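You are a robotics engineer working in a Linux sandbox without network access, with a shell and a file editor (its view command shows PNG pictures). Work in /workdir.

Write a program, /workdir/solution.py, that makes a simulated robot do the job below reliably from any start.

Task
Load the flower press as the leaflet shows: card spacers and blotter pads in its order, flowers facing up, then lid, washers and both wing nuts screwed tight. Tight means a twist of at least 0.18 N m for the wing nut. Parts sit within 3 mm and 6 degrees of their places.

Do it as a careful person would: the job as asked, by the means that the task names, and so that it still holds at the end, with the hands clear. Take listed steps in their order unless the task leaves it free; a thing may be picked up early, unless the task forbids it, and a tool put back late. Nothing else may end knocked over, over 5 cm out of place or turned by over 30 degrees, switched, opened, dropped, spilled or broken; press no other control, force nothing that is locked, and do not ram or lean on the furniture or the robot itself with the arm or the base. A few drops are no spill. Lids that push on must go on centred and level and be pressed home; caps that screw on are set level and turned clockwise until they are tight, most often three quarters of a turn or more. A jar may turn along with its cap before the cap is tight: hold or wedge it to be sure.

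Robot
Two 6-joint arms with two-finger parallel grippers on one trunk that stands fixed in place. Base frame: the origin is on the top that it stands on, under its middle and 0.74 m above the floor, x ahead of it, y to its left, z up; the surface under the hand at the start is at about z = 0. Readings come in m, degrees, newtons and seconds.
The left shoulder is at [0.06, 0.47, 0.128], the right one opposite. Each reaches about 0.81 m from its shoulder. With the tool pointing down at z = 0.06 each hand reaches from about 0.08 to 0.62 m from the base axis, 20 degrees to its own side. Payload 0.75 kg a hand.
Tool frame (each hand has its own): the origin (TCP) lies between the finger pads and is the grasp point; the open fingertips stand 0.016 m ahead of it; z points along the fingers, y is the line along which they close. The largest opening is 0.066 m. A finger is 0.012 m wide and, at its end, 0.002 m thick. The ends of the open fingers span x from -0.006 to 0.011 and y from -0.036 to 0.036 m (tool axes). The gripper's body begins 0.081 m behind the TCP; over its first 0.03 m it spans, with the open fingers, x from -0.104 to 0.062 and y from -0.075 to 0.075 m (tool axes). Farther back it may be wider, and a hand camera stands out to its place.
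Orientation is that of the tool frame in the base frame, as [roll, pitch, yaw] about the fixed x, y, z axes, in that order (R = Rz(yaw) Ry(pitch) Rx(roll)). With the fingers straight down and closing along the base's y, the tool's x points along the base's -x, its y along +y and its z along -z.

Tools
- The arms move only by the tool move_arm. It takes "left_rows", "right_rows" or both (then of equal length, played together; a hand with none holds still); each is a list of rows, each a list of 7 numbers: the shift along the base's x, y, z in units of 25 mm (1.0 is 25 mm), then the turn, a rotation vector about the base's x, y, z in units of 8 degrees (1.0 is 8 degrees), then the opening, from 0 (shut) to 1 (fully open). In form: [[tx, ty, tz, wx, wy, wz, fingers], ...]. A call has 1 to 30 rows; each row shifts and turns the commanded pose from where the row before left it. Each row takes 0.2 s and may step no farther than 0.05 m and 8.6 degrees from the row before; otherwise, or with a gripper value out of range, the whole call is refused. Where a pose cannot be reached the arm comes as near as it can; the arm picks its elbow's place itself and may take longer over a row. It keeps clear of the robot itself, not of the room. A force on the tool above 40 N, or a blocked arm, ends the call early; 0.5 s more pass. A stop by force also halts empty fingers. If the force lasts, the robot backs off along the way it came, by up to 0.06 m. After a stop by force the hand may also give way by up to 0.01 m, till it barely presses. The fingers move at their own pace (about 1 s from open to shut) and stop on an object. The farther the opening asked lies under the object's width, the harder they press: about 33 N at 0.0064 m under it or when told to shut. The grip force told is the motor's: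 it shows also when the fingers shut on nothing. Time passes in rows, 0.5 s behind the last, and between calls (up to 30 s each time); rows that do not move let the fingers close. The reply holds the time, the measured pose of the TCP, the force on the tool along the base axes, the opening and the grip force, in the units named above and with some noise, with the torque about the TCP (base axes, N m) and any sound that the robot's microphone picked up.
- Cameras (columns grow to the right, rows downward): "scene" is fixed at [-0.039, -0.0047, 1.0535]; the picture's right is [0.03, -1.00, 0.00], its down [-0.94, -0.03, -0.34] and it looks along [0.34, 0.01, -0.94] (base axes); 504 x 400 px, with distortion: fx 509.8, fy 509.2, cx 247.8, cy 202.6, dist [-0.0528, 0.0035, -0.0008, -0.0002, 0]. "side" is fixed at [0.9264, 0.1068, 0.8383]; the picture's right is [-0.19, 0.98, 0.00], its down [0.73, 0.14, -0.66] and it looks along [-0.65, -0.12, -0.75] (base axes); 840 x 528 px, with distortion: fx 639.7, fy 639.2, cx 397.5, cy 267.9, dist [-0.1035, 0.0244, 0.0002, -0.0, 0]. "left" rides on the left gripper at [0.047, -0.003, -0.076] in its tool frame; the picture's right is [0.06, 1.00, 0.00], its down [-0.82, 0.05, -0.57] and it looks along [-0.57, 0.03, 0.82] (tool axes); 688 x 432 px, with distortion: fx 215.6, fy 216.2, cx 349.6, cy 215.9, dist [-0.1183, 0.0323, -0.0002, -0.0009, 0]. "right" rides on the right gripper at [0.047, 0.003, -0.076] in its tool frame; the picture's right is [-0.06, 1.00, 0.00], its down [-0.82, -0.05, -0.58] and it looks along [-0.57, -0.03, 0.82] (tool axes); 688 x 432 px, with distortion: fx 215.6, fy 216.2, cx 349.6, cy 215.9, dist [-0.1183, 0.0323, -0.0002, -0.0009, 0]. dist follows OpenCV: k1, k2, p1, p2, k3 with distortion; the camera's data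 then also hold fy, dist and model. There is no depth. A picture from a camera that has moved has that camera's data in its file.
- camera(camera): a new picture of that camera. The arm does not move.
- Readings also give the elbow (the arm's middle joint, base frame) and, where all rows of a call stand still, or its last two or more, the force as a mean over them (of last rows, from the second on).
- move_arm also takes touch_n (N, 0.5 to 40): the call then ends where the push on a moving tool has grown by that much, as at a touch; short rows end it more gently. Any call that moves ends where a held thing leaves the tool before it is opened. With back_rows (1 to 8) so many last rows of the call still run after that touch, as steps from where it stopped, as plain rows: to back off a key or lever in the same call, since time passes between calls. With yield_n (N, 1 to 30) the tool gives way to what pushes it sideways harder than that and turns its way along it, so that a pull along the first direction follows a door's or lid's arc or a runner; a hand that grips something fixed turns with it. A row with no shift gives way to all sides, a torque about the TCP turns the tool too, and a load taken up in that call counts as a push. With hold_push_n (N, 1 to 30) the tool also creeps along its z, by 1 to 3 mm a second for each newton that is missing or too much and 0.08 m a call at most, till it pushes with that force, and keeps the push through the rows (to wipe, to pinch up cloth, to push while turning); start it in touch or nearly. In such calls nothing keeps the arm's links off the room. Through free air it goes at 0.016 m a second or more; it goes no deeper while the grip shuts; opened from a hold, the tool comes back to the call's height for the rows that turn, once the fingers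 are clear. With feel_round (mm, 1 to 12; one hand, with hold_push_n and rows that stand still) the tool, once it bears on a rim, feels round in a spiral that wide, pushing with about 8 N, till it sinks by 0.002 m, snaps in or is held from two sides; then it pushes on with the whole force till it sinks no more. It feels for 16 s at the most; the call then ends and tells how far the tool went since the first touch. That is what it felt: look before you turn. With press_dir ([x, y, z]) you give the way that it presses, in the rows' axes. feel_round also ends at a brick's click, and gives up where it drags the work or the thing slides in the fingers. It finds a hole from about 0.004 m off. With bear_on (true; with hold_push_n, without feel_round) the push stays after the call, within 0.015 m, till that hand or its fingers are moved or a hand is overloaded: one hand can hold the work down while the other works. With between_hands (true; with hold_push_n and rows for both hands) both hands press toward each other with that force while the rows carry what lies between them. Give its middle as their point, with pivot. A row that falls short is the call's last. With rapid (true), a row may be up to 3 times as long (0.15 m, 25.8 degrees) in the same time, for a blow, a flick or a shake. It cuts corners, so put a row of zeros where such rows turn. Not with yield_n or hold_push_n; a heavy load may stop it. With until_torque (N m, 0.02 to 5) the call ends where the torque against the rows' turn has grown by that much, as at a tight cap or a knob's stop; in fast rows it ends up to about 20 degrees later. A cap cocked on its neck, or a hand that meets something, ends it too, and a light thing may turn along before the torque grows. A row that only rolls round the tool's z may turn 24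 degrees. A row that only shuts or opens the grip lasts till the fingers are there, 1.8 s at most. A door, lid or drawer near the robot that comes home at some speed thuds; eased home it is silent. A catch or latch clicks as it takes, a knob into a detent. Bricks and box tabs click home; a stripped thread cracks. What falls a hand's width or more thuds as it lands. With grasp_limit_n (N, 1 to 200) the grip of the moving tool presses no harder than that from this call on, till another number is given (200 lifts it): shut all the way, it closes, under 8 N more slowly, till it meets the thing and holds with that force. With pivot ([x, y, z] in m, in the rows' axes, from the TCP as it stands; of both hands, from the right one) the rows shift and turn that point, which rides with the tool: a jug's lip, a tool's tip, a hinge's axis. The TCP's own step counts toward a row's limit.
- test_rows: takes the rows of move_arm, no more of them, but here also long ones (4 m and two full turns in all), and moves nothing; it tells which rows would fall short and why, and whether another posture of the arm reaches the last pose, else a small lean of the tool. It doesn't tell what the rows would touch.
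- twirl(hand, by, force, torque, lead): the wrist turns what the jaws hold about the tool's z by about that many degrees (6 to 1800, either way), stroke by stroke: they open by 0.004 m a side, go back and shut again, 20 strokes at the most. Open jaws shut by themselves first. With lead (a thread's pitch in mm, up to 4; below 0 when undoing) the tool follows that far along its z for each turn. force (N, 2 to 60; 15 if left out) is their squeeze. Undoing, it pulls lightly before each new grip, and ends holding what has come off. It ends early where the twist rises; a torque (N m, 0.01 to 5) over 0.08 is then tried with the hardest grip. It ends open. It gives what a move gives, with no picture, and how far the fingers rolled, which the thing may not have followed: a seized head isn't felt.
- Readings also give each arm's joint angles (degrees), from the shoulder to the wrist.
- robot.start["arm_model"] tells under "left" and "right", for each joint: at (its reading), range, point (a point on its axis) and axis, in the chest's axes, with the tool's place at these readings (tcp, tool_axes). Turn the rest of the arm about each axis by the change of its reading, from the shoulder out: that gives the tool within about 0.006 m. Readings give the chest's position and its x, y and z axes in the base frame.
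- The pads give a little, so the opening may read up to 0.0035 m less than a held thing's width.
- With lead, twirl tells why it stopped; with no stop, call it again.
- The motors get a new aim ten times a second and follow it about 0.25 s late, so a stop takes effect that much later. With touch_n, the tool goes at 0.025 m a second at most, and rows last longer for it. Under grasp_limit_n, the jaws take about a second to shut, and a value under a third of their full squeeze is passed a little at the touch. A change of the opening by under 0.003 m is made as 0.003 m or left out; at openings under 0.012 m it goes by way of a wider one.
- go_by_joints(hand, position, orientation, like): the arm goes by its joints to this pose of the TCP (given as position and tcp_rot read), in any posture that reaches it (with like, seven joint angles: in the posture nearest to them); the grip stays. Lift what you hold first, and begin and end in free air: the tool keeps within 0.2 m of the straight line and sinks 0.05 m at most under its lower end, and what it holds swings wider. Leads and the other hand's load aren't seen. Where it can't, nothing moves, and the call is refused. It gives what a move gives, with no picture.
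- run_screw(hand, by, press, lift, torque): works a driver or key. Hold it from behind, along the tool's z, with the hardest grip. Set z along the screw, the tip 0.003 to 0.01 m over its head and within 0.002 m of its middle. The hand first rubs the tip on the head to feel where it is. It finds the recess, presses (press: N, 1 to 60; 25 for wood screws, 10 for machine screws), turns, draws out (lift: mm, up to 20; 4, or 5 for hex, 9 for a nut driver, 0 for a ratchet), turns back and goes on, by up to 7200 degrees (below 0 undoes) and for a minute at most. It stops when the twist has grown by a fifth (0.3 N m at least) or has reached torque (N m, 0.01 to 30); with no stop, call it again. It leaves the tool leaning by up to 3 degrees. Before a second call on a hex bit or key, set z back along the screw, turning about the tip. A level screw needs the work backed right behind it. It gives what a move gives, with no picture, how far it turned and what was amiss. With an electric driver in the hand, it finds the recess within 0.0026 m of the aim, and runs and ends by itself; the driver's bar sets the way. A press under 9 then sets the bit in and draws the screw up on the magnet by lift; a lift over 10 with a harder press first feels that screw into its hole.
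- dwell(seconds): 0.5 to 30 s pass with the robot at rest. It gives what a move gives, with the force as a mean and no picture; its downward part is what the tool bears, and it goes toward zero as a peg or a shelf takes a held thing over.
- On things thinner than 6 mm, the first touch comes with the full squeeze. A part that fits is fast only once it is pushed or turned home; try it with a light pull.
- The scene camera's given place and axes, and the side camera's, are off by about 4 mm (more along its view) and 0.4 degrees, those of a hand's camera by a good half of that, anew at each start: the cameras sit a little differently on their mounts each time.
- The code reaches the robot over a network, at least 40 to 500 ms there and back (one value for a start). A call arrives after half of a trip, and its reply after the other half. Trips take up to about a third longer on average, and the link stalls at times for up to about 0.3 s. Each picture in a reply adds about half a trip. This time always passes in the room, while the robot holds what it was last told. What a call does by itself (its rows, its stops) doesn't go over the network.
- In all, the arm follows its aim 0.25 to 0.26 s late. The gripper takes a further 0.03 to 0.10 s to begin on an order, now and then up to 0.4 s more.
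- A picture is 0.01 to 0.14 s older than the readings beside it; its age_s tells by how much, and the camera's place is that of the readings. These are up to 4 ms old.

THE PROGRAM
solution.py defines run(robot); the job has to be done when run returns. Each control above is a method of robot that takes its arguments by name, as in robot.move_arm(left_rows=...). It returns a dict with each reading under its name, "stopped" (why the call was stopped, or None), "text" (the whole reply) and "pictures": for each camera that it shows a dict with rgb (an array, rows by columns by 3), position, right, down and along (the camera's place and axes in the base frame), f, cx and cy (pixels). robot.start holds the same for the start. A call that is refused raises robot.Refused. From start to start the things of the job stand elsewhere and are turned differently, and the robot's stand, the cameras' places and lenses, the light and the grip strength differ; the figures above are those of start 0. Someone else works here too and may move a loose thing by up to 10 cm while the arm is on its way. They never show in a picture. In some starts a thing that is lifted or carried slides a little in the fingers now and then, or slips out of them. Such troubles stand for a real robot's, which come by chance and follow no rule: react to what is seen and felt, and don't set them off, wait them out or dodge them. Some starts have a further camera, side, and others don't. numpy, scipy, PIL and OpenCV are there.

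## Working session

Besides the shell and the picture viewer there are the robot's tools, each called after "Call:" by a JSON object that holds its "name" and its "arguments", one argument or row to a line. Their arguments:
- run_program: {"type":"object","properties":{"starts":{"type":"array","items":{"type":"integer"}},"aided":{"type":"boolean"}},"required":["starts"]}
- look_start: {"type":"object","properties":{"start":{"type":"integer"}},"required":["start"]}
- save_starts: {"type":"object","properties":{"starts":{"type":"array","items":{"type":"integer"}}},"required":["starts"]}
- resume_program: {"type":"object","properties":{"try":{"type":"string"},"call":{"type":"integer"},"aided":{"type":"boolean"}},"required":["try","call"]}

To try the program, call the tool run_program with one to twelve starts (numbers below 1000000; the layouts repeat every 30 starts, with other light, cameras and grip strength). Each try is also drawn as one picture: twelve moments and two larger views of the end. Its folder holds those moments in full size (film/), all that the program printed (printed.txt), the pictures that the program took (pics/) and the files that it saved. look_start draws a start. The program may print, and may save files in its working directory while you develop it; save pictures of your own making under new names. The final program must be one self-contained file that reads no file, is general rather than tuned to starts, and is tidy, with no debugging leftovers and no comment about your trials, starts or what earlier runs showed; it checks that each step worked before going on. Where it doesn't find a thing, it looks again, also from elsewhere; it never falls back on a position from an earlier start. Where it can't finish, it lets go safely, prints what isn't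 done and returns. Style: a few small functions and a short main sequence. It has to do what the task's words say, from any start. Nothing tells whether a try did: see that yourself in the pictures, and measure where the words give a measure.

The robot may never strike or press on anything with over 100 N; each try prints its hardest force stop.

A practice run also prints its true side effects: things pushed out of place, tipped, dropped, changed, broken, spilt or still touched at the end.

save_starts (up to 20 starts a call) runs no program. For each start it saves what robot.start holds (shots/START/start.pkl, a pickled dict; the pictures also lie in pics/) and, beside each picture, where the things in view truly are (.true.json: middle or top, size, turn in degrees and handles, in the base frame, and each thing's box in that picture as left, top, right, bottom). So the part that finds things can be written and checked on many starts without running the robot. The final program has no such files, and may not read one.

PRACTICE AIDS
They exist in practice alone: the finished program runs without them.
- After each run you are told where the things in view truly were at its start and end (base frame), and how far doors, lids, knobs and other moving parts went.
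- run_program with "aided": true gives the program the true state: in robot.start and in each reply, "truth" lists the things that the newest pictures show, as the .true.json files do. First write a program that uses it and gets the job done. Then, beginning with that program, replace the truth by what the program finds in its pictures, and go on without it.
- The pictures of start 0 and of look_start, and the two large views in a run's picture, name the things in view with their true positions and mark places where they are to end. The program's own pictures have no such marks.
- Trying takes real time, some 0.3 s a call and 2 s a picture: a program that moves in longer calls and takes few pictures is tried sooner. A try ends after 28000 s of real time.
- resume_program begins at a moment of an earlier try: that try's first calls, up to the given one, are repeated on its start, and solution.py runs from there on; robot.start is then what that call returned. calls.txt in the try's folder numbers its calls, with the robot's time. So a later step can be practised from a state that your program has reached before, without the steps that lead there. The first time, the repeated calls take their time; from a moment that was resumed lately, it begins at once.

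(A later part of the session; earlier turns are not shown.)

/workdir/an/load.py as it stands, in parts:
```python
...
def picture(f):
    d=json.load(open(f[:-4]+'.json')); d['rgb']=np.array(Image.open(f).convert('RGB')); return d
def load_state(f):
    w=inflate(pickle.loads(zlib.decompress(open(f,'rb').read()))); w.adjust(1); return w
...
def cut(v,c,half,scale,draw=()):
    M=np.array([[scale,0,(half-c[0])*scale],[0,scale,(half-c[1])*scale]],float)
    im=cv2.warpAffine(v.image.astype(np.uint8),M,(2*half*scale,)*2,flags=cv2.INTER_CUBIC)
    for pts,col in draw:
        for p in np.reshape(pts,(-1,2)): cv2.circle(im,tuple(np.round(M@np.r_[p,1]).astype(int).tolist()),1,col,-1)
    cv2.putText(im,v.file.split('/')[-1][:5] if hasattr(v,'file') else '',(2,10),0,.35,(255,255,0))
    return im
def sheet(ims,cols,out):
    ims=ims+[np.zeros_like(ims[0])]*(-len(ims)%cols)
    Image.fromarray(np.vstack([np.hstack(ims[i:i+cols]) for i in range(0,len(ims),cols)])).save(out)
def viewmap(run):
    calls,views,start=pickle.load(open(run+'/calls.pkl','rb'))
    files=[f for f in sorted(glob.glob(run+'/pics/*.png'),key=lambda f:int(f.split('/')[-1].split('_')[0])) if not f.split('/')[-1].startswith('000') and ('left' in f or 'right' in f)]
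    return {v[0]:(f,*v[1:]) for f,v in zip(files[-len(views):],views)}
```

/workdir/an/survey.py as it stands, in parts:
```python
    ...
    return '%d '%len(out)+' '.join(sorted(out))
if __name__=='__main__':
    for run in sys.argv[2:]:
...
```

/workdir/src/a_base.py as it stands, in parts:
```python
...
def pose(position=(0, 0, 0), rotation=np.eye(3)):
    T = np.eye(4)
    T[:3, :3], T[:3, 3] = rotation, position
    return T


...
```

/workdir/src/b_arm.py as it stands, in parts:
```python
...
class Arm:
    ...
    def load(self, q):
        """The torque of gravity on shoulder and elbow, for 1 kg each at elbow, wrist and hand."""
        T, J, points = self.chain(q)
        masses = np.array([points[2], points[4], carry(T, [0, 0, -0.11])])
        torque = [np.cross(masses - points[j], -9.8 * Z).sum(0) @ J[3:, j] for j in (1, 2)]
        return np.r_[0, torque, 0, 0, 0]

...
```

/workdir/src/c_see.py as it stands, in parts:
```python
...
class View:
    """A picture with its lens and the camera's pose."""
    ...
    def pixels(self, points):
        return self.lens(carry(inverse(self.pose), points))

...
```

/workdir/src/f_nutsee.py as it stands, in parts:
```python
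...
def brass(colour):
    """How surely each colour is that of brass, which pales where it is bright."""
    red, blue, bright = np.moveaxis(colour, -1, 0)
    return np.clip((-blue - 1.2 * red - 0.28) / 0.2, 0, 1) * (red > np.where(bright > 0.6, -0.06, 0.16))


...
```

```bash
cd /workdir; cat src/c_see.py; cat an/pics.py an/load.py
```

```text
# ---------------------------------------------------------------- pictures

def camera_pose(picture):
    axes = np.array([picture["right"], picture["down"], picture["along"]]).T
    return pose(picture["position"], Rotation.from_matrix(axes).as_matrix())


def disc(radius):
    return cv2.getStructuringElement(cv2.MORPH_ELLIPSE, (2 * radius + 1,) * 2)


def log_colour(rgb):
    c = np.log(np.asarray(rgb, np.float32) + 2)
    return np.stack([c[..., 0] - c[..., 1], c[..., 2] - c[..., 1], c[..., 1]], -1)


def linear_colour(hue, brightness):
    return np.exp(np.array([hue[0], 0, hue[1]]) + brightness)


def unlike(colour, name, weight):
    """How far each colour is from the one of this name; weight is that of the brightness."""
    plain, pale, brightness = PALETTE[name]
    hue, paling = colour[..., :2] - plain, np.subtract(pale, plain)
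    hue = hue - np.clip(hue @ paling / (paling @ paling), 0, 1)[..., None] * paling
    return np.sqrt((hue ** 2).sum(-1) + (weight * (colour[..., 2] - brightness)) ** 2)


class View:
    """A picture with its lens and the camera's pose."""

    def __init__(self, picture, arm):
        self.image = picture["rgb"].astype(np.float32)
        self.size = np.array(self.image.shape[1::-1])
        self.focal = np.array([picture["f"], picture.get("fy", picture["f"])])
        self.middle = np.array([picture["cx"], picture["cy"]])
        self.distortion = np.array(picture.get("dist", np.zeros(5)), float)
        self.arm, self.q, self.pose = arm, arm.q, arm.camera()
        self.colour = log_colour(cv2.GaussianBlur(self.image, (0, 0), 0.8))
        self.board = self.commonest_grey() if arm.grey is None else self.board_colour(arm.grey)
        self.colour -= self.board
        self.fingers = self.finger_mask()
        self.hidden = cv2.dilate(self.fingers, disc(4))
        self.seen, self.in_hand = {}, None

    def commonest_grey(self):
        """The board's colour to this camera: that of most of the work area, as far as the fingers leave it free."""
        x, y = np.meshgrid(np.arange(0.24, 0.47, 0.005), np.arange(-0.35, 0.35, 0.005))
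        pixels = self.pixels(np.dstack([x, y, 0 * x]))
        c = self.sample(self.colour, pixels)[np.all((pixels > 0) & (pixels < self.size * [1, 0.39] - 1), -1)]
        c = c[np.abs(c[:, 1] - c[:, 0]) < 0.55]
        alike = np.all(np.abs(c[:, None] - c) < [0.03, 0.03, 0.2], -1)
        return np.median(c[alike[alike.sum(1).argmax()]], axis=0)

    def board_colour(self, grey):
        """The board's colour in this picture, in which the hand may shade it."""
        c = self.colour[::3, ::3].reshape(-1, 3)
        c = c[np.all(np.abs(c - grey) < [0.04, 0.04, 0.4], -1)]
        return np.r_[grey[:2], np.median(c[:, 2])] if len(c) > 1000 else grey

    def finger_mask(self):
        """The black regions that reach into the picture from its lower part."""
        bright = cv2.GaussianBlur(self.image.max(2), (0, 0), 1.2)
        limit = 0.52 * np.exp(self.board[2])
        dark = cv2.morphologyEx((bright < limit).astype(np.uint8), cv2.MORPH_OPEN, disc(2))
        dark[:int(0.33 * self.size[1])] = 0
        labels = cv2.connectedComponents(dark)[1]
        return (np.isin(labels, labels[-1]) & (labels > 0)).astype(np.uint8)

    def lens(self, points):
        """Pixels of points given in the camera's frame."""
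        u = np.clip(points[..., :2] / np.maximum(points[..., 2:], 1e-3), -5, 5)
        x, y = u[..., :1], u[..., 1:]
        r2 = x * x + y * y
        k1, k2, p1, p2, k3 = self.distortion
        skew = np.concatenate([2 * p1 * x * y + p2 * (r2 + 2 * x * x), p1 * (r2 + 2 * y * y) + 2 * p2 * x * y], -1)
        return (u * (1 + r2 * (k1 + r2 * (k2 + r2 * k3))) + skew) * self.focal + self.middle

    def pixels(self, points):
        return self.lens(carry(inverse(self.pose), points))

    def rays(self, pixels):
        K = np.array([[self.focal[0], 0, self.middle[0]], [0, self.focal[1], self.middle[1]], [0, 0, 1]])
        u = cv2.undistortPointsIter(np.array(pixels, float).reshape(-1, 1, 2), K, self.distortion,
                                    None, None, (3, 40, 1e-8)).reshape(-1, 2)
        return unit(np.c_[u, np.ones(len(u))]) @ self.pose[:3, :3].T

    @staticmethod
    def sample(layer, pixels, outside=0):
        pixels = pixels.astype(np.float32)
        return cv2.remap(layer, pixels[..., 0], pixels[..., 1], cv2.INTER_LINEAR, borderValue=outside)

    def hide(self, points):
        """Mark what lies behind these points' hull as hidden."""
        mask = np.zeros_like(self.hidden)
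        outline = cv2.convexHull(np.clip(self.pixels(points), -3000, 3000).astype(np.int32))
        self.hidden = self.hidden | cv2.dilate(cv2.fillConvexPoly(mask, outline, 1), disc(5))

    def from_above(self, height, step=0.0015):
        """The plane at this height as a map: its points, their colours, and which are in sight."""
        x, y = np.meshgrid(np.arange(0.02, 0.64, step), np.arange(-0.58, 0.58, step), indexing="ij")
        points = np.stack([x, y, np.full_like(x, height)], -1)
        pixels = self.pixels(points)
        steep = unit(self.pose[:3, 3] - points)[..., 2] > 0.5
        return points, self.sample(self.colour, pixels), steep & (self.sample(self.hidden, pixels, 1) == 0)


def classify(colour):
    """The name in PALETTE nearest to each colour."""
    return np.array(list(PALETTE))[np.argmin([unlike(colour, name, 0.3) for name in PALETTE], axis=0)]


class Part:
    """A flat part. Its frame lies in the middle of its top face, with y along its length."""

    def __init__(self, kind, where, height=None, anchor=None):
        self.kind, self.pose, self.height, self.anchor = kind, where, height, anchor
        self.thickness, self.width = thickness(kind), 2 * WASHER_RADIUS if kind == "washer" else PLATE_SIZE[0]
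        self.colour = {"lid": "wood", "base": "wood", "washer": "white"}.get(kind, kind)
        if kind == "washer":
            edges = [self.circle(0, WASHER_RADIUS, 1, 36), self.circle(0, WASHER_BORE, -1, 12)]
        else:
            edges = [self.rectangle(*PLATE_SIZE)]
        if kind not in ("washer", "base"):
            edges += [self.circle(y, HOLE_RADIUS, -1, 12) for y in (-HOLE_AT, HOLE_AT)]
        self.points, self.normals = (np.concatenate(e) for e in zip(*edges))

    @staticmethod
    def rectangle(width, length):
        points, normals, spacing = [], [], 0.008
        for sign in (-1, 1):
            for y in np.arange(spacing / 2, length, spacing) - length / 2:
                points.append([sign * width / 2, y, 0])
                normals.append(sign * X)
            for x in np.linspace(-0.42, 0.42, 9) * width:
                points.append([x, sign * length / 2, 0])
                normals.append(sign * Y)
        return np.array(points), np.array(normals)

    @staticmethod
    def circle(y, radius, outward, count):
        angles = np.arange(count) * 2 * np.pi / count
        ring = np.c_[np.cos(angles), np.sin(angles), np.zeros(count)]
        return radius * ring + y * Y, outward * ring


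class Sighting:
    """A part's pose in the camera's frame, fitted to the edges near a first guess."""

    FLOOR = np.diag(np.r_[[1e-4] * 3, [1e-3] * 3] ** 2)

    def __init__(self, view, part, guess, spread, reaches=(8, 5, 3, 2)):
        self.part, self.relative, self.matched, self.in_sight = part, guess, 0.0, 0.0
        change, prior = np.zeros(7), np.r_[spread, 0.25] ** -2.0
        for reach in reaches:
            found = self.seek(view, reach)
            if found is None:
                return
            for _ in range(4):
                errors, slopes = self.errors(view, *found[:3])
                errors = errors + change[6]
                weights = found[3] / (1 + (errors / (0.2 * reach)) ** 2) / 0.35 ** 2
                H = slopes.T @ (slopes * weights[:, None]) + np.diag(prior)
                change -= np.linalg.solve(H, slopes.T @ (weights * errors) + change * prior)
                self.relative = guess @ twist(change[:6])
        told = 3 if part.kind == "washer" else 6
        H = np.linalg.inv(np.linalg.inv(H)[:told, :told]) - np.diag(prior[:told])
        H = np.pad(H, (0, 6 - told))
        self.information = np.linalg.solve(np.eye(6) + H @ self.FLOOR, H)
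        self.matched = self.judge(view, errors, found[3])

    def seek(self, view, reach):
        """The edge points in sight, the pixels where they are found, the normals there, and weights."""
        part, relative = self.part, self.relative
        points, normals = carry(relative, part.points), part.normals @ relative[:3, :3].T
        pixels = view.lens(points)
        along = unit(view.lens(points + 1e-4 * np.cross(relative[:3, 2], normals)) - pixels)
        across = np.c_[along[:, 1], -along[:, 0]]
        across *= np.sign(((view.lens(points + 1e-4 * normals) - pixels) * across).sum(1))[:, None]
        steps = np.arange(-reach - 1.5, reach + 1.51, 0.5)
        lines = pixels[:, None] + steps[:, None] * across[:, None]
        steep = -unit(points) @ relative[:3, 2] > 0.4
        clear = (view.sample(view.hidden, lines, 1).max(1) == 0) & (points[:, 2] > 0.03) & steep
        self.clear, self.in_sight = clear, clear.mean()
        if clear.sum() < 10:
            return None
        profile = view.sample(view.image, lines[clear]) / linear_colour(view.board[:2], view.board[2])
        foreign = np.linalg.norm(profile - linear_colour(*PALETTE[part.colour][::2]), axis=2)
        fall = np.linalg.norm(profile[:, 1:-3] - profile[:, 3:-1], axis=2)
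        steps = steps[2:-2]
        score = fall * (foreign[:, 4:] > foreign[:, :-4]) * (1 - 0.3 * (steps / reach) ** 2)
        best = np.clip(score.argmax(1), 1, len(steps) - 2)
        a, b, c = (fall[np.arange(len(best)), best + i] for i in (-1, 0, 1))
        offset = steps[best] + 0.5 * np.clip(0.5 * (a - c) / np.minimum(a - 2 * b + c, -1e-6), -1, 1)
        wall = ((view.lens(points - part.thickness * relative[:3, 2]) - pixels) * across).sum(1)[clear]
        self.sharp = wall < 0.3
        weights = (score.max(1) > 0.06) * np.where(self.sharp, 1, 0.03)
        return part.points[clear], pixels[clear] + offset[:, None] * across[clear], across[clear], weights

    def errors(self, view, points, pixels, across):
        """The edges' distances (pixels) from the model, with their slopes for a twist and for blur."""
        points = carry(self.relative, points)
        here = view.lens(points)
        slopes = np.stack([((view.lens(points + 1e-5 * e) - here) * across).sum(1) / 1e-5 for e in np.eye(3)], 1)
        slopes = np.c_[slopes, np.cross(points, slopes)] @ adjoint(self.relative)
        return ((here - pixels) * across).sum(1), np.c_[slopes, np.ones(len(points))]

    def judge(self, view, errors, weights):
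        """The least of the shares that match: of the colour, the edges along it and those across it."""
        part = self.part
        inner = carry(self.relative, part.points - 0.003 * part.normals)[self.clear]
        colours = view.sample(view.colour, view.lens(inner)[None])[0]
        shares = [np.mean(unlike(colours, part.colour, 0.17) < 0.15), 3 * self.in_sight]
        matches = (np.abs(errors) < 0.8) & (weights > 0)
        for axis in (0, 1):
            these = self.sharp & (np.abs(part.normals[self.clear, axis]) > 0.7)
            shares.append(matches[these].sum() / max(these.sum(), 6))
        self.shares = shares
        return min(shares)


class StudSighting(Sighting):
    """The studs' middle lines, as they stand out from what is behind them."""

    def seek(self, view, reach):
        found, steps = [], np.arange(-0.008, 0.00801, 0.00025)
        for side in self.part.bare:
            axis = np.array([[0, side * HOLE_AT, z] for z in np.arange(-0.001, -self.part.thickness, -0.001)])
            points = carry(self.relative, axis)
            sideways = np.cross(self.relative[:3, 2], unit(points[0]))
            slant, sideways = np.linalg.norm(sideways), unit(sideways)
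            lines = view.lens(points[:, None] + steps[:, None] * sideways)
            strip = view.sample(view.colour, lines) * [1, 1, 0.35]
            sides = strip[:, :7].mean(1), strip[:, -7:].mean(1)
            clear = view.sample(view.hidden, lines, 1).max(1) == 0
            clear &= (np.linalg.norm(sides[0] - sides[1], axis=1) < 0.07) & (points[:, 2] > 0.03)
            clear &= (axis[:, 2] + self.part.thickness) * slant > 0.0035
            if clear.sum() < 4 or np.linalg.norm(points[0]) > 0.22:
                continue
            apart = np.linalg.norm(strip - (sides[0] + sides[1])[:, None] / 2, axis=2)[clear]
            cover = np.clip(apart / (0.8 * np.median(apart[:, np.abs(steps) < 0.003], axis=1)[:, None] + 0.02), 0, 1)
            profile = cover.mean(0)
            boxes = np.convolve(profile - 0.5, np.ones(25), "same") * (np.abs(steps) < 0.003)
            inside = np.abs(steps - steps[boxes.argmax()]) < 0.0026
            near = np.abs(steps - steps[boxes.argmax()]) < 0.0045
            if profile[inside].mean() > 0.75 and profile[~near].mean() < 0.3:
                mass = np.clip((profile - 0.25) / 0.4, 0, 1) * near
                middle = np.flatnonzero(clear)[clear.sum() // 2]
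                pixel = view.lens(points[middle] + steps @ mass / mass.sum() * sideways)
                along = unit(view.lens(points[middle] + 1e-4 * self.relative[:3, 2]) - view.lens(points[middle]))
                found.append((axis[middle], pixel, [along[1], -along[0]], 1.0))
        return [np.array(column) for column in zip(*found)] or None

    def judge(self, view, errors, weights):
        return 1.0


def wooden_kind(view, T):
    """The lid bears a print, the base none; None if too little of the plate is in sight."""
    x, y = np.meshgrid(np.arange(-0.018, 0.018, 0.0015), np.arange(-0.06, 0.06, 0.0015))
    pixels = view.pixels(carry(T, np.dstack([x, y, 0 * x])))
    visible = view.sample(view.hidden, pixels, 1) == 0
    printed = (view.sample(view.colour, pixels)[..., 0] < -0.1) & visible
    return "lid" if printed.mean() > 0.04 else "base" if visible.mean() > 0.65 else None


def plate_guesses(view, corners):
    """Poses in the camera's frame of a plate that shows these corners, given as points on their rays."""
    rays = carry(inverse(view.pose), corners)
    outline = np.array([[1, 1, 0], [-1, 1, 0], [-1, -1, 0], [1, -1, 0]]) * np.r_[PLATE_SIZE, 0] / 2
    if np.cross(corners[1] - corners[0], corners[2] - corners[1])[2] < 0:
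        rays = rays[::-1]
    if np.linalg.norm(corners[1] - corners[0]) > np.linalg.norm(corners[2] - corners[1]):
        rays = np.roll(rays, 1, 0)
    _, turns, shifts, _ = cv2.solvePnPGeneric(outline, rays[:, :2] / rays[:, 2:], np.eye(3), None,
                                              flags=cv2.SOLVEPNP_IPPE)
    return [twist(np.r_[shift.ravel(), rotation.ravel()]) for rotation, shift in zip(turns, shifts)]


def find_parts(view):
    """For each patch of a part's colour, guesses at what lies there: (kind, pose of the top face)."""
    step, patches = 0.0015, []
    points, colour, visible = view.from_above(BASE_TOP, step)
    names = classify(colour)
    names[~visible | (colour[..., 2] < -0.6)] = "board"
    for name in ("card", "pink", "blue", "yellow", "green", "wood", "white"):
        mask = names == name if name != "white" else np.isin(names, ("white", "table")) & (colour[..., 2] > 0.25)
        mask = cv2.morphologyEx(mask.astype(np.uint8), cv2.MORPH_OPEN, disc(1))
        if name != "white":
            cv2.drawContours(mask, cv2.findContours(mask, cv2.RETR_EXTERNAL, cv2.CHAIN_APPROX_SIMPLE)[0], -1, 1, -1)
        mask = cv2.morphologyEx(cv2.morphologyEx(mask, cv2.MORPH_CLOSE, disc(3)), cv2.MORPH_OPEN, disc(4))
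        for contour in cv2.findContours(mask, cv2.RETR_EXTERNAL, cv2.CHAIN_APPROX_NONE)[0]:
            box = cv2.boxPoints(cv2.minAreaRect(contour))[:, ::-1] * step + points[0, 0, :2]
            short, long = sorted([box[1] - box[0], box[2] - box[1]], key=np.linalg.norm)
            width, length = np.linalg.norm(short), np.linalg.norm(long)
            inside = cv2.drawContours(np.zeros_like(mask), [contour], -1, 1, -1)
            middle = np.r_[box.mean(0), BASE_TOP]
            if name == "white":
                around = (cv2.dilate(inside, disc(9)) > cv2.dilate(inside, disc(4))) & visible
                backed = (colour[around][:, 2] < 0.25) | (names[around] == "wood")
                if 0.016 < width and length < 0.046 and backed.sum() > 0.4 * around.sum():
                    patches.append([("washer", pose(raised(view, middle, top))) for top in (BASE_TOP, STUD_TOP - 0.01)])
            elif 0.022 < width < 0.11 and 0.11 < length < 0.3:
                kinds = ["lid", "base"] if name == "wood" else [name]
                guesses = [(kind, T) for kind in kinds for T in level_guesses(view, kind, middle, short, long)]
                hull = cv2.approxPolyN(cv2.convexHull(contour), 4, ensure_convex=True).reshape(-1, 2)
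                if len(hull) == 4:
                    corners = np.c_[hull[:, ::-1] * step + points[0, 0, :2], np.full(4, BASE_TOP)]
                    guesses += [(kinds[0], view.pose @ T) for T in plate_guesses(view, corners)]
                patches.append(guesses)
    return patches


def raised(view, point, height):
    """The point at this height that the camera sees in the same direction."""
    eye = view.pose[:3, 3]
    return eye + (point - eye) * (height - eye[2]) / (point[2] - eye[2])


def level_guesses(view, kind, middle, short, long):
    """Poses of a plate on the rack that shares the middle or a corner with a patch."""
    spare = [(np.linalg.norm(side) - size) / 2 for side, size in zip((short, long), PLATE_SIZE)]
    shifts = [[0.0] if abs(s) < 0.004 else [-s, s] for s in spare]
    places = [middle + np.r_[a * unit(short) + b * unit(long), 0] for a in shifts[0] for b in shifts[1]]
    return [pose(raised(view, place, stored_height(kind))) @ turn(Z, wrap(heading(long) - 90, 180)) for place in places]
exec(open('/workdir/an/load.py').read())
# pics.py crop(x0,y0,x1,y1)|full scale cols run:n,n,.. ...
box=[0,0,688,432] if sys.argv[1]=='full' else list(map(int,sys.argv[1].split(','))); s=float(sys.argv[2]); ims=[]
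for spec in sys.argv[4:]:
    run,ns=spec.split(':'); m=viewmap('runs/'+run)
    if '-' in ns: a,b=map(int,ns.split('-')); ns=[n for n in m if a<=n<=b]
    else: ns=map(int,ns.split(','))
    for n in ns:
        im=np.array(Image.open(m[n][0]).convert('RGB'))[box[1]:box[3],box[0]:box[2]]
        im=cv2.resize(im,None,fx=s,fy=s,interpolation=cv2.INTER_CUBIC); cv2.putText(im,f'{run[9:]}:{n}',(2,12),0,.45,(255,0,255),1); ims.append(im)
sheet(ims,int(sys.argv[3]),'/workdir/m.png')
import pickle,sys,glob,json,zlib
from PIL import Image
exec(open('/workdir/solution.py').read())
def picture(f):
    d=json.load(open(f[:-4]+'.json')); d['rgb']=np.array(Image.open(f).convert('RGB')); return d
def load_state(f):
    w=inflate(pickle.loads(zlib.decompress(open(f,'rb').read()))); w.adjust(1); return w
def load_views(run,w):
    calls,views,start=pickle.load(open(run+'/calls.pkl','rb'))
    files=[f for f in sorted(glob.glob(run+'/pics/*.png')) if not f.split('/')[-1].startswith('000') and ('left' in f or 'right' in f)]
    files=files[-len(views):]
    for f,(n,name,q,P,b) in zip(files,views):
        a=[a for a in w.arms if a.name==name][0]; a.q=q
        v=View(picture(f),a); v.file=f; v.n=n
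        yield v
def cut(v,c,half,scale,draw=()):
    M=np.array([[scale,0,(half-c[0])*scale],[0,scale,(half-c[1])*scale]],float)
    im=cv2.warpAffine(v.image.astype(np.uint8),M,(2*half*scale,)*2,flags=cv2.INTER_CUBIC)
    for pts,col in draw:
        for p in np.reshape(pts,(-1,2)): cv2.circle(im,tuple(np.round(M@np.r_[p,1]).astype(int).tolist()),1,col,-1)
    cv2.putText(im,v.file.split('/')[-1][:5] if hasattr(v,'file') else '',(2,10),0,.35,(255,255,0))
    return im
def sheet(ims,cols,out):
    ims=ims+[np.zeros_like(ims[0])]*(-len(ims)%cols)
    Image.fromarray(np.vstack([np.hstack(ims[i:i+cols]) for i in range(0,len(ims),cols)])).save(out)
def viewmap(run):
    calls,views,start=pickle.load(open(run+'/calls.pkl','rb'))
    files=[f for f in sorted(glob.glob(run+'/pics/*.png'),key=lambda f:int(f.split('/')[-1].split('_')[0])) if not f.split('/')[-1].startswith('000') and ('left' in f or 'right' in f)]
    return {v[0]:(f,*v[1:]) for f,v in zip(files[-len(views):],views)}
```

```bash
cd /workdir; sed -n '/STEP nut_order/,$p' runs/026_start222/log.txt | cut -c1-170 | head -24; echo; sed -n '/STEP nut_order/,$p' runs/026_start226/log.txt | cut -c1-200 | head -14; echo; grep -B12 -m1 SETBACK runs/026_start212/log.txt | cut -c1-170; python3 an/pics.py full 0.72 3 026_start222:378-406
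```

```text
[385 652] STEP nut_order ()
[385 652] studs-base [-0.01  1.28] 5 cal 1.632
[388 659] nuts [array([209.55, -44.1 ,   7.  ]), array([208.52,  83.61,   7.  ])]
[388 659] STEP fasten_nut (-1,)
[388 659] studs-base [-0.07  1.38] 5 cal 1.686
[392 669] nuts [array([208.52,  83.61,   7.  ])]
[392 669] SETBACK fasten_nut (-1,) the wing nut is not where it was
[400 680] nuts [array([209.37,  84.77,   7.  ])]
[403 684] nuts [array([209.37,  84.77,   7.  ]), array([209.4 , -44.29,   7.  ])]
[406 690] nuts [array([208.82,  79.94,   7.  ])]
[406 690] SETBACK fasten_nut (-1,) the wing nut is not where it was
[414 700] nuts [array([209.43,  84.86,   7.  ])]
[417 706] nuts [array([209.43,  84.86,   7.  ])]
[420 712] nuts [array([207.89,  85.01,   7.  ])]
[423 717] nuts [array([209.57, -44.37,   7.  ]), array([208.6 ,  83.19,   7.  ])]
[427 729] nuts [array([208.32,  77.65,   7.  ])]
[427 729] SETBACK fasten_nut (-1,) the wing nut is not where it was
[435 739] nuts [array([209.31,  84.4 ,   7.  ])]
[438 744] nuts [array([209.31,  84.4 ,   7.  ]), array([209.41, -43.83,   7.  ])]
[441 750] nuts [array([209.03,  80.65,   7.  ])]
[441 750] SETBACK fasten_nut (-1,) the wing nut is not where it was
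[449 760] nuts [array([209.34,  84.57,   7.  ])]
[452 765] nuts [array([209.34,  84.57,   7.  ]), array([209.18, -43.9 ,   7.  ])]
[455 771] nuts [array([208.74,  79.99,   7.  ])]

[422 588] STEP nut_order ()
[422 588] studs-base [2.78 1.66] 4 cal 2.067
[425 594] nuts [array([222.94, 170.  ,  19.  ])]
[428 599] nuts [array([222.94, 170.  ,  19.  ]), array([152.54, 101.98,   7.  ])]
[428 599] STEP fasten_nut (-1,)
[428 599] studs-base [2.78 1.66] 4 cal 2.065
[432 607] nuts [array([143.63,  99.74,   7.  ]), array([162.8 , 102.26,   7.  ]), array([219.37, 173.67,  19.  ])]
[432 607] nut [154.62 101.44   6.03] tilt 97.91 axis -87.86 roll 13.92 fit 0.7414 [([0.221, 0.174, 0.017], 119.0, 115), ([0.152, 0.1, 0.006], 2.0, 98)]
[436 618] nuts [array([143.63,  99.74,   7.  ]), array([162.8 , 102.26,   7.  ]), array([219.37, 173.67,  19.  ])]
[436 618] nut [154.23 101.53   6.04] tilt 96.21 axis -86.25 roll 15.64 fit 0.4541 [([0.221, 0.174, 0.017], 119.0, 115), ([0.152, 0.1, 0.006], 2.0, 98)]
[436 618] SETBACK fasten_nut (-1,) the wing nut cannot be made out
[444 629] nuts [array([143.63,  99.74,   7.  ]), array([162.8 , 102.26,   7.  ]), array([219.42, 176.13,  19.  ])]
[448 641] nuts [array([162.8 , 102.26,   7.  ]), array([143.62, 100.  ,   7.  ]), array([218.87, 173.86,  19.  ])]
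[448 641] nut [154.73 101.53   5.97] tilt 98.27 axis -89.24 roll 13.6 fit 0.7106 [([0.221, 0.174, 0.017], 119.0, 115), ([0.152, 0.1, 0.006], 2.0, 98)]

[507 824] stroke [ 0.66  0.34 -1.72] 0.0189 [-0.03 -0.01  0.08]
[509 831] stroke [-0.06  0.12 -1.71] 0.0192 [0.03 0.01 0.06]
[511 838] stroke [ 0.13 -0.28 -0.44] 0.0192 [0.01 0.02 0.04]
[513 846] stroke [ 0.69 -0.22 -0.34] 0.0189 [-0.07  0.01  0.06]
[515 853] stroke [-0.9  -0.06 -2.03] 0.0195 [0.   0.05 0.11]
[517 858] STOP move_arm stopped in row 6 (left hand): the torque grew by the amount asked; the commanded pose is now the measured one
[517 858] seat 12 -0.9909 [-0.67  2.17  0.54] [0.05 0.03 0.02 0.09 0.05 0.04 0.03 0.08 0.06 0.04 0.06 0.11]
[523 867] tight [ 0.   -0.05 -0.02  0.05  0.15  0.35  0.36]
[533 882] on stud [-0.59 -1.25 -8.38] 130.2 fit 0.7918 [([0.331, 0.016, 0.085], 130.0, 0), ([0.205, -0.406, 0.006], -121.0, 98)]
[533 882] STEP fasten_nut (-1,)
[533 882] studs-base [-0.42  2.32] 4 cal 0.9504
[537 892] nuts []
[537 892] SETBACK fasten_nut (-1,) the wing nut is not where it was
```

View /workdir/m.png

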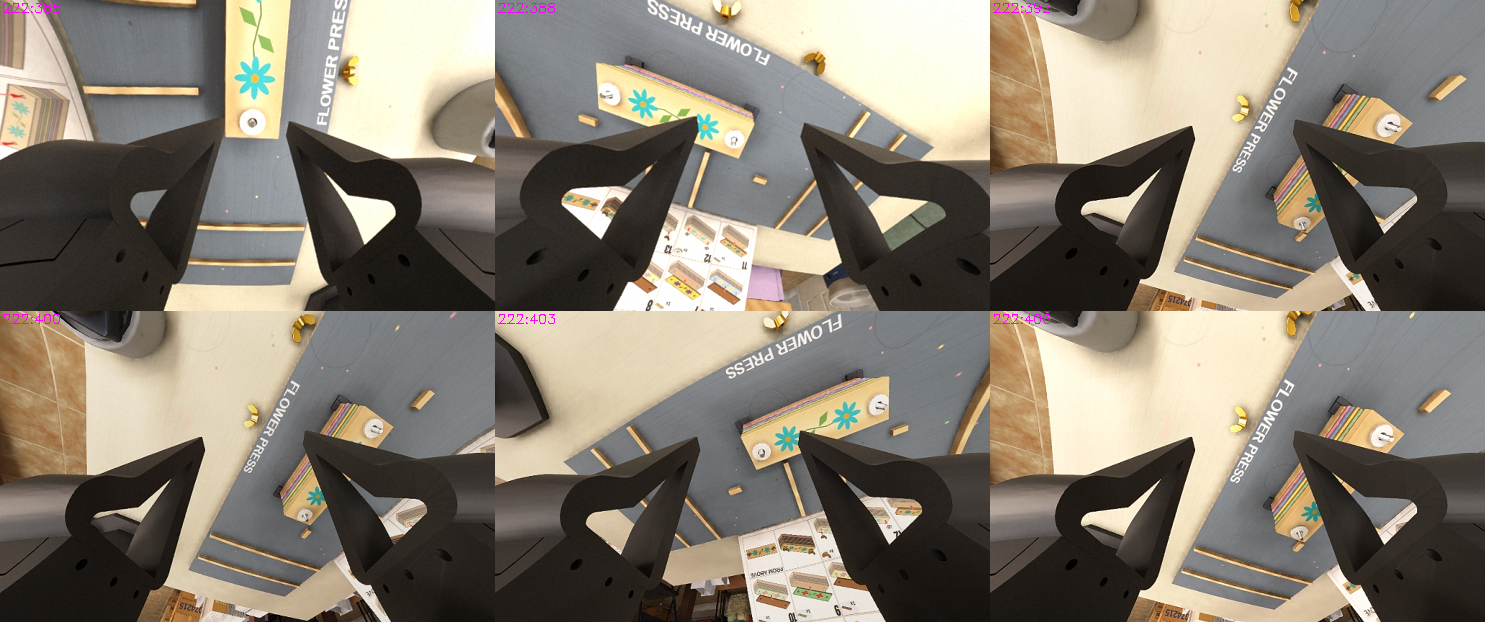

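```bash
cd /workdir; cat > an/nutzoom.py <<'E'
exec(open('/workdir/an/load.py').read())
log=lambda *a:None
# nutzoom.py run:n,n@x,y,z(mm) ...
def views_of(run):
    m=viewmap('runs/'+run); st=sorted(glob.glob('runs/'+run+'/state_*pkl'),key=lambda f:int(f.split('_')[-1][:-4]))
    return m,st
def get_view(run,n,cache={}):
    if run not in cache: cache[run]=views_of(run)
    m,st=cache[run]; f=[s for s in st if int(s.split('_')[-1][:-4])<n][-1]
    if f not in cache: cache[f]=load_state(f)
    w=cache[f]; file,name,q,P,b=m[n]
    a=[a for a in w.arms if a.name==name][0]; a.q=q; a.__dict__.setdefault('grey',None)
    v=View(picture(file),a); v.pose=P; v.file=str(n); v.n=n
    return w,v
if __name__=='__main__':
  ims=[]
  for spec in sys.argv[1:]:
    rn,p=spec.split('@'); run,ns=rn.split(':'); p=np.array(eval(p))/1e3
    for n in map(int,ns.split(',')):
        w,v=get_view(run,n); c=v.pixels(p); half=int(.028*v.focal[0]/np.linalg.norm(v.pose[:3,3]-p))
        a=cv2.resize(cut(v,c,half,4),(240,240)); v.image=np.dstack([brass(v.colour)*255]*3); b=cv2.resize(cut(v,c,half,4),(240,240))
        ims.append(np.vstack([a,b]))
  sheet(ims,6,'/workdir/m.png')
E
python3 an/nutzoom.py 026_start222:392,400,403@209,-44,7 026_start226:428,432,436@154,101,7 026_start212:537,545@205,-404,7; grep -A12 -m1 SETBACK runs/026_start212/log.txt | cut -c1-170
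```

```text
[537 892] SETBACK fasten_nut (-1,) the wing nut is not where it was
[545 900] nuts []
[548 906] nuts [array([ 204.46, -403.35,    7.  ])]
[551 912] nuts []
[551 912] SETBACK fasten_nut (-1,) the wing nut is not where it was
[559 920] nuts []
[562 926] nuts [array([ 205.11, -403.29,    7.  ])]
[565 934] nuts []
[565 934] SETBACK fasten_nut (-1,) the wing nut is not where it was
[573 941] nuts []
[576 947] nuts [array([ 205.14, -403.54,    7.  ])]
[579 954] nuts []
[579 954] SETBACK fasten_nut (-1,) the wing nut is not where it was
```

View /workdir/m.png

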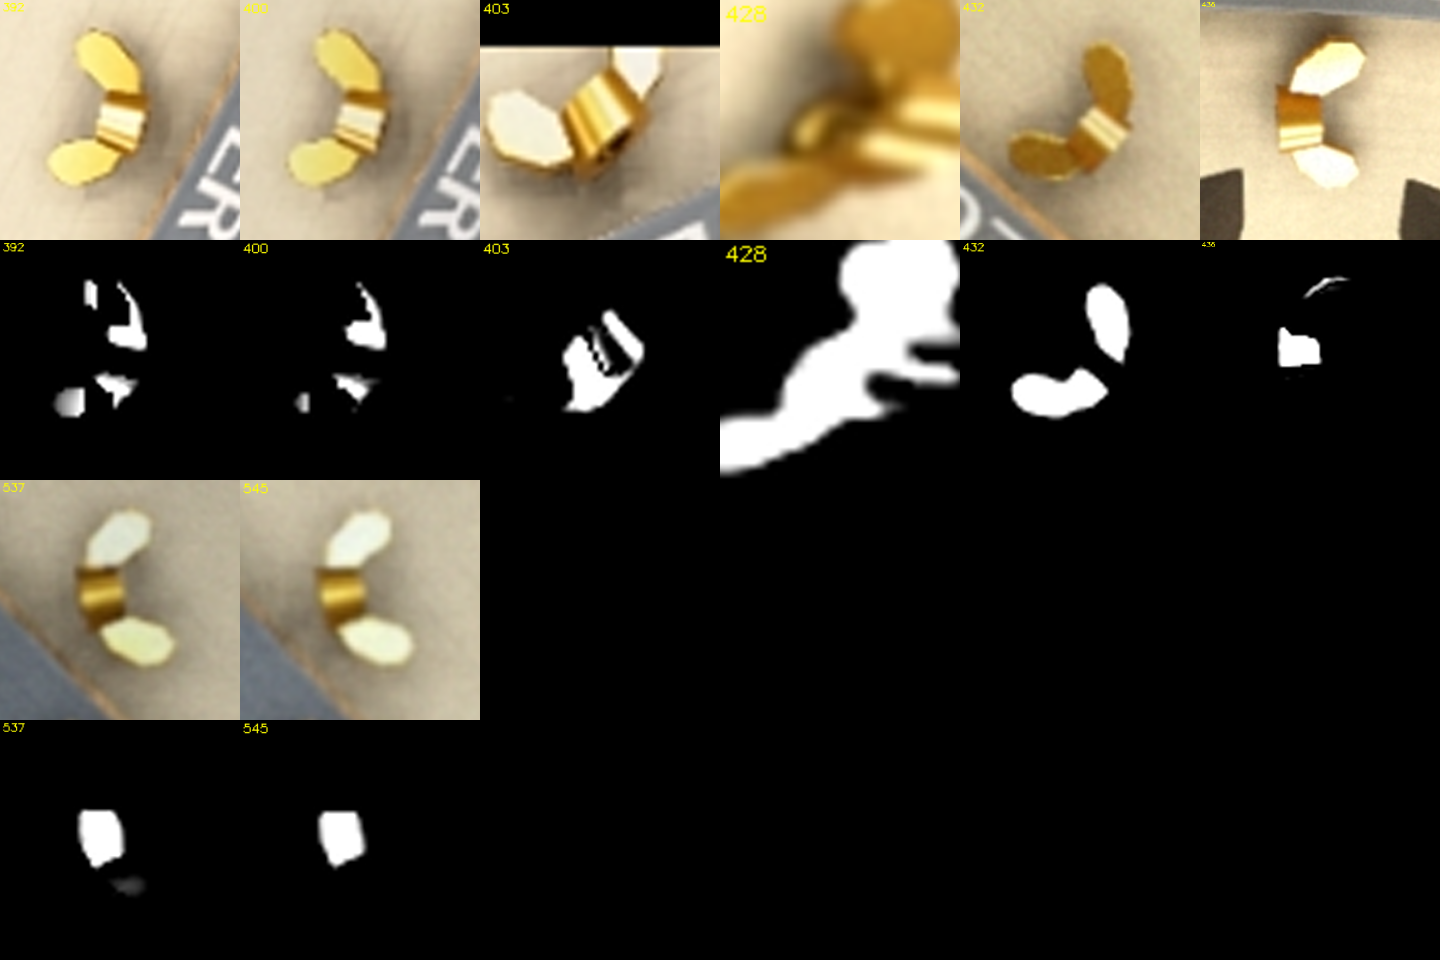

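```bash
cd /workdir; awk -F'[][ ]' '$2>=98 && $2<=166' runs/026_start225/log.txt | grep -v studs-base | cut -c1-150; python3 an/pics.py full 0.72 3 026_start225:105-141
```

```text
[100 183] held pink 0.93 [ 0.03 -0.01  0.05  0.48  2.66 -0.22]
[100 183] entered [-0.53  0.2  -0.86 -2.71 -4.12 -4.23]
[105 191] placed pink [ 0.84  0.06  0.14  0.61  0.14 -4.1 ]
[105 191] STEP stack_plate ('card',)
[105 191] grasp card right yaw -89.55 lean 20 [ 342.53 -341.68   29.39] 0.018
[114 206] gripped card 0.0469 20.1 [-0.99 -0.04 -0.32 -3.58  2.05  3.36]
[116 210] STOP move_arm stopped in row 8 (right hand): the held thing left the tool; the commanded pose is now the measured one
[116 210] SOUND thud
[116 210] SETBACK stack_plate ('card',) stopped in row 8 (right hand): the held thing left the tool
[124 220] grasp card right yaw -89.57 lean 20 [ 496.6  -340.49   29.43] 0.018
[133 235] gripped card 0.0469 19.8 [-0.06  0.46 -0.02  0.19 -1.01 -2.22]
[137 242] held card 0.87 [ 0.28 -0.85 -0.06 10.98  5.28  1.76]
[140 247] SETBACK stack_plate ('card',) the right hand has lost its hold
[149 264] grasp card right yaw -89.66 lean 20 [ 498.74 -342.26   29.37] 0.018
[158 280] gripped card 0.0469 20.8 [-0.51  0.16  0.61  1.86  0.95  1.84]
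[162 287] held card 0.87 [ 0.7  -0.83 -0.2  10.   -3.14 -0.16]
[165 292] SETBACK stack_plate ('card',) the right hand has lost its hold
```

View /workdir/m.png

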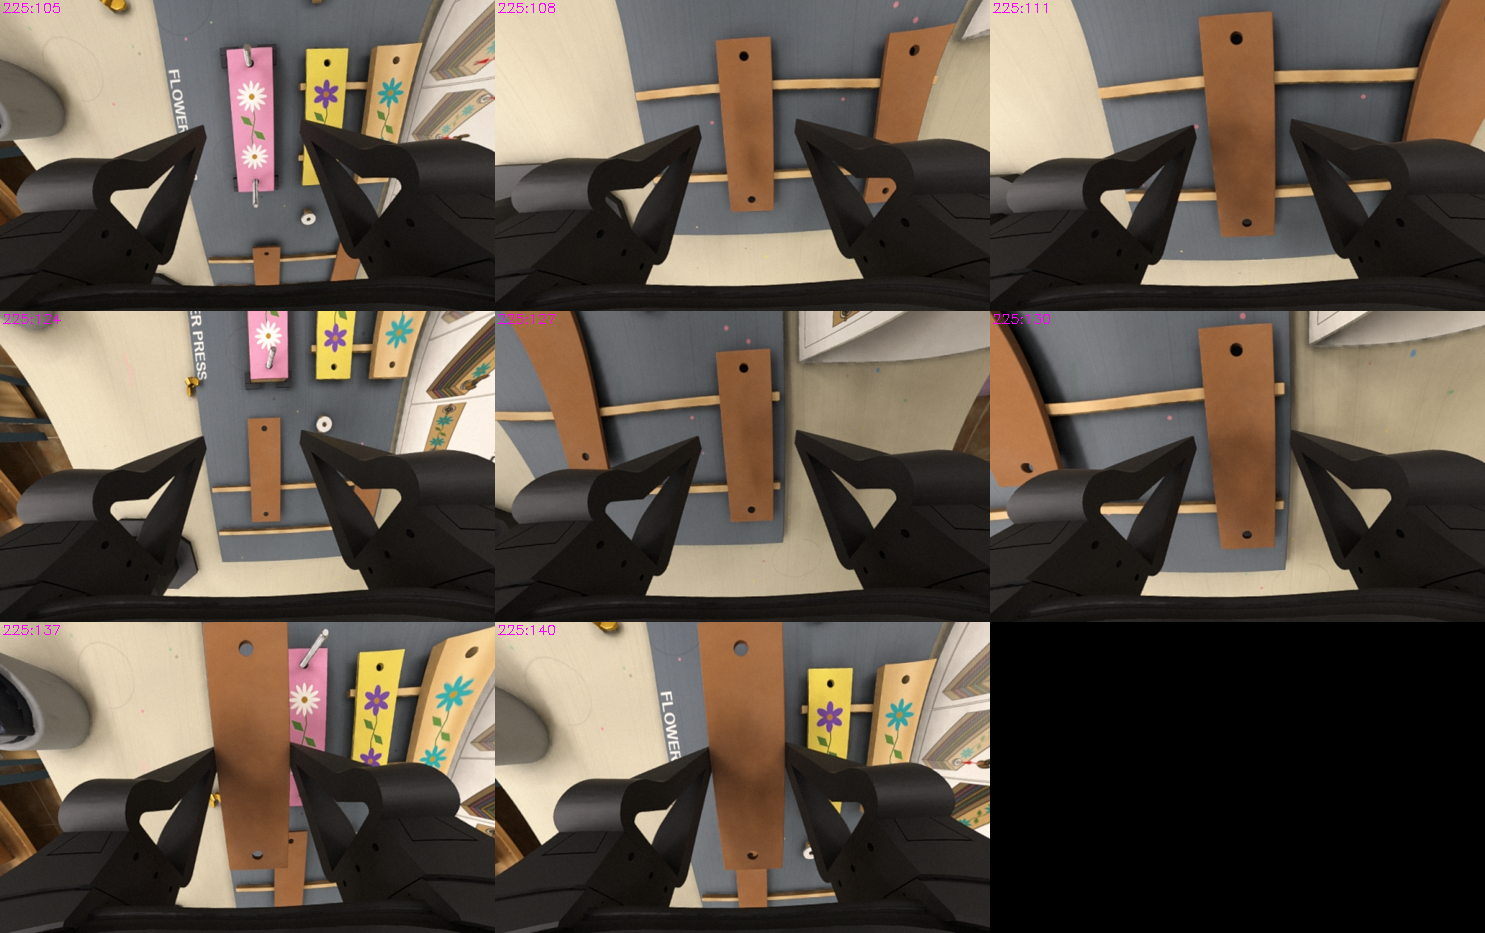

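```bash
cd /workdir; sed -n '/STEP nut_order/,$p' runs/026_start235/log.txt | grep -v studs-base | cut -c1-200 | head -12; echo; awk -F'[][ ]' '$2>=398 && $2<=486' runs/026_start234/log.txt | grep -v -E "studs-base|stroke" | cut -c1-190; python3 an/pics.py full 0.72 3 026_start235:398-402 026_start234:400-406 026_start234:470-486
```

```text
[396 647] STEP nut_order ()
[399 654] nuts [array([220.54,  69.05,  19.  ]), array([162.47, -60.18,   7.  ])]
[399 654] STEP fasten_nut (-1,)
[402 658] nuts [array([219.49,  69.25,  19.  ]), array([162.66, -60.49,   7.  ])]
[402 658] nut [163.58 -59.85   6.03] tilt 97.97 axis 52.46 roll 13.97 fit 0.8258 [([0.219, 0.071, 0.017], 155.0, 115), ([0.161, -0.059, 0.008], 140.0, 84)]
[402 658] SETBACK fasten_nut (-1,) there is no room to grasp a wing nut
[410 669] nuts [array([219.41,  69.24,  19.  ]), array([161.5, -61.3,   7. ])]
[413 672] nuts [array([219.54,  69.06,  19.  ]), array([162.83, -62.06,   7.  ])]
[413 672] nut [163.76 -60.01   6.09] tilt 97.58 axis 52.97 roll 14.27 fit 0.7564 [([0.219, 0.071, 0.017], 155.0, 115), ([0.161, -0.059, 0.008], 140.0, 84)]
[413 672] SETBACK fasten_nut (-1,) there is no room to grasp a wing nut
[421 683] nuts [array([162.83, -62.06,   7.  ]), array([219.17,  69.36,  19.  ])]
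[424 686] nuts [array([219.71,  69.06,  19.  ]), array([162.36, -61.05,   7.  ])]

[398 577] nuts []
[402 584] nuts [array([ 168.89, -357.4 ,    7.  ]), array([ 274.9 , -178.68,   19.  ])]
[402 584] STEP fasten_nut (1,)
[405 588] nuts [array([ 168.89, -357.4 ,    7.  ])]
[405 588] SETBACK fasten_nut (1,) the wing nut is not where it was
[413 596] nuts [array([ 168.89, -357.4 ,    7.  ])]
[416 599] nuts [array([ 169.3 , -357.29,    7.  ]), array([ 275.04, -178.84,   19.  ])]
[419 604] nuts [array([ 169.3 , -357.29,    7.  ]), array([ 279.44, -176.04,   19.  ])]
[419 604] nut [ 279.93 -176.85   20.92] tilt 0.02714 axis 115.6 roll 5.957e-05 fit 0.466 [([0.272, -0.175, 0.017], -121.0, 115), ([0.171, -0.359, 0.006], 136.0, 98)]
[422 612] nuts [array([ 169.3 , -357.29,    7.  ]), array([ 276.41, -175.54,   19.  ])]
[422 612] nut [ 275.42 -173.47   17.  ] tilt 113.2 axis 149.3 roll 1.307 fit 0.6826 [([0.272, -0.175, 0.017], -121.0, 115), ([0.171, -0.359, 0.006], 136.0, 98)]
[425 619] nuts [array([ 169.3 , -357.29,    7.  ]), array([ 276.16, -174.53,   19.  ])]
[425 619] nut [ 275.34 -173.62   17.13] tilt 112.2 axis 150.1 roll 2.388 fit 0.7503 [([0.272, -0.175, 0.017], -121.0, 115), ([0.171, -0.359, 0.006], 136.0, 98)]
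[425 619] grasp yaw -210.8 lean 20 opening 0.04266
[430 629] gripped nut 0.033 [-0.32  0.47 -0.26  3.35  8.28 -7.19] [-0.8 -1.7  8.7]
[433 632] in hand 0.8704 [-0.08 -0.12 -0.02  2.54 -1.36 -7.62]
[433 632] holding [13.23  0.07 13.46] tilt 91.67 [([0.272, -0.175, 0.114], -120.0, 115), ([0.171, -0.359, 0.006], 136.0, 98)]
[433 632] set down [335.11 -24.92  71.2 ] lean 72 nut 19.67 [  71.68   19.77  123.3  -140.77   40.04  153.84]
[438 645] in hand 0.9382 [-0.15  0.07 -0.23 -1.22 -0.99  0.53]
[442 652] down [-1.46  1.73  0.22 -1.95  6.77  6.17] [ 0.  -1.2  3.3] 19.3
[449 669] nuts [array([ 169.3 , -357.29,    7.  ]), array([333.23, -29.33,  78.2 ])]
[449 669] nut [332.65 -29.03  80.15] tilt 0.007858 axis -160.3 roll -0.002765 fit 0.7976 [([0.328, -0.03, 0.081], 131.0, 0), ([0.171, -0.359, 0.006], 136.0, 98)]
[452 675] nuts [array([ 169.3 , -357.29,    7.  ]), array([333.05, -29.61,  78.2 ])]
[452 675] nut [333.06 -29.55  80.2 ] tilt 0.01855 axis -130.1 roll 0.003136 fit 0.8265 [([0.328, -0.03, 0.081], 131.0, 0), ([0.171, -0.359, 0.006], 136.0, 98)]
[455 680] nuts [array([ 169.3 , -357.29,    7.  ]), array([333.16, -29.61,  78.2 ])]
[455 680] nut [333.12 -29.6   80.2 ] tilt 0.02738 axis -129.2 roll 0.00504 fit 0.8551 [([0.328, -0.03, 0.081], 131.0, 0), ([0.171, -0.359, 0.006], 136.0, 98)]
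[455 680] grasp yaw 40.22 lean 0 opening 0.0426
[459 687] gripped nut 0.0309 [ 0.16 -0.68 -0.27 -0.14 -4.25  2.55] [ 2.4 -4.7  0.2]
[462 690] in hand 0.8935 [ 0.55  0.36  0.    0.13 -0.24 11.6 ]
[462 690] holding [ 2.6  -0.09 16.26] tilt 0.275 [([0.327, -0.028, 0.121], 131.0, 1), ([0.171, -0.359, 0.006], 136.0, 98)]
[465 695] in hand 0.9226 [-0.12  0.06 -0.    0.45 -0.06  0.23]
[468 699] in hand 0.9382 [ 0.02 -0.06 -0.    0.22 -0.1   6.99]
[469 702] hover [ 0.72  1.53 -4.18]
[470 705] hover [ 0.33  0.97 -3.89]
[471 707] hover [-0.86 -0.06 -3.82]
[472 710] hover [ 0.09 -0.51 -0.94]
[473 713] hover [ 0.12  1.02 -5.03]
[474 715] peck [0.77 1.93 2.16] [ 0.9 -2.4  7.6]
[482 735] on stud [ -2.55  -1.76 -15.28] 101.3 fit 1.153e-05 [([0.419, 0.037, 0.022], -177.0, 0), ([0.171, -0.359, 0.006], 136.0, 98)]
[485 740] on stud [ -1.92  -4.25 -18.3 ] 112.7 fit 0.0002084 [([0.419, 0.037, 0.022], -177.0, 0), ([0.171, -0.359, 0.006], 136.0, 98)]
[485 740] SETBACK fasten_nut (1,) the wing nut has come off the stud
```

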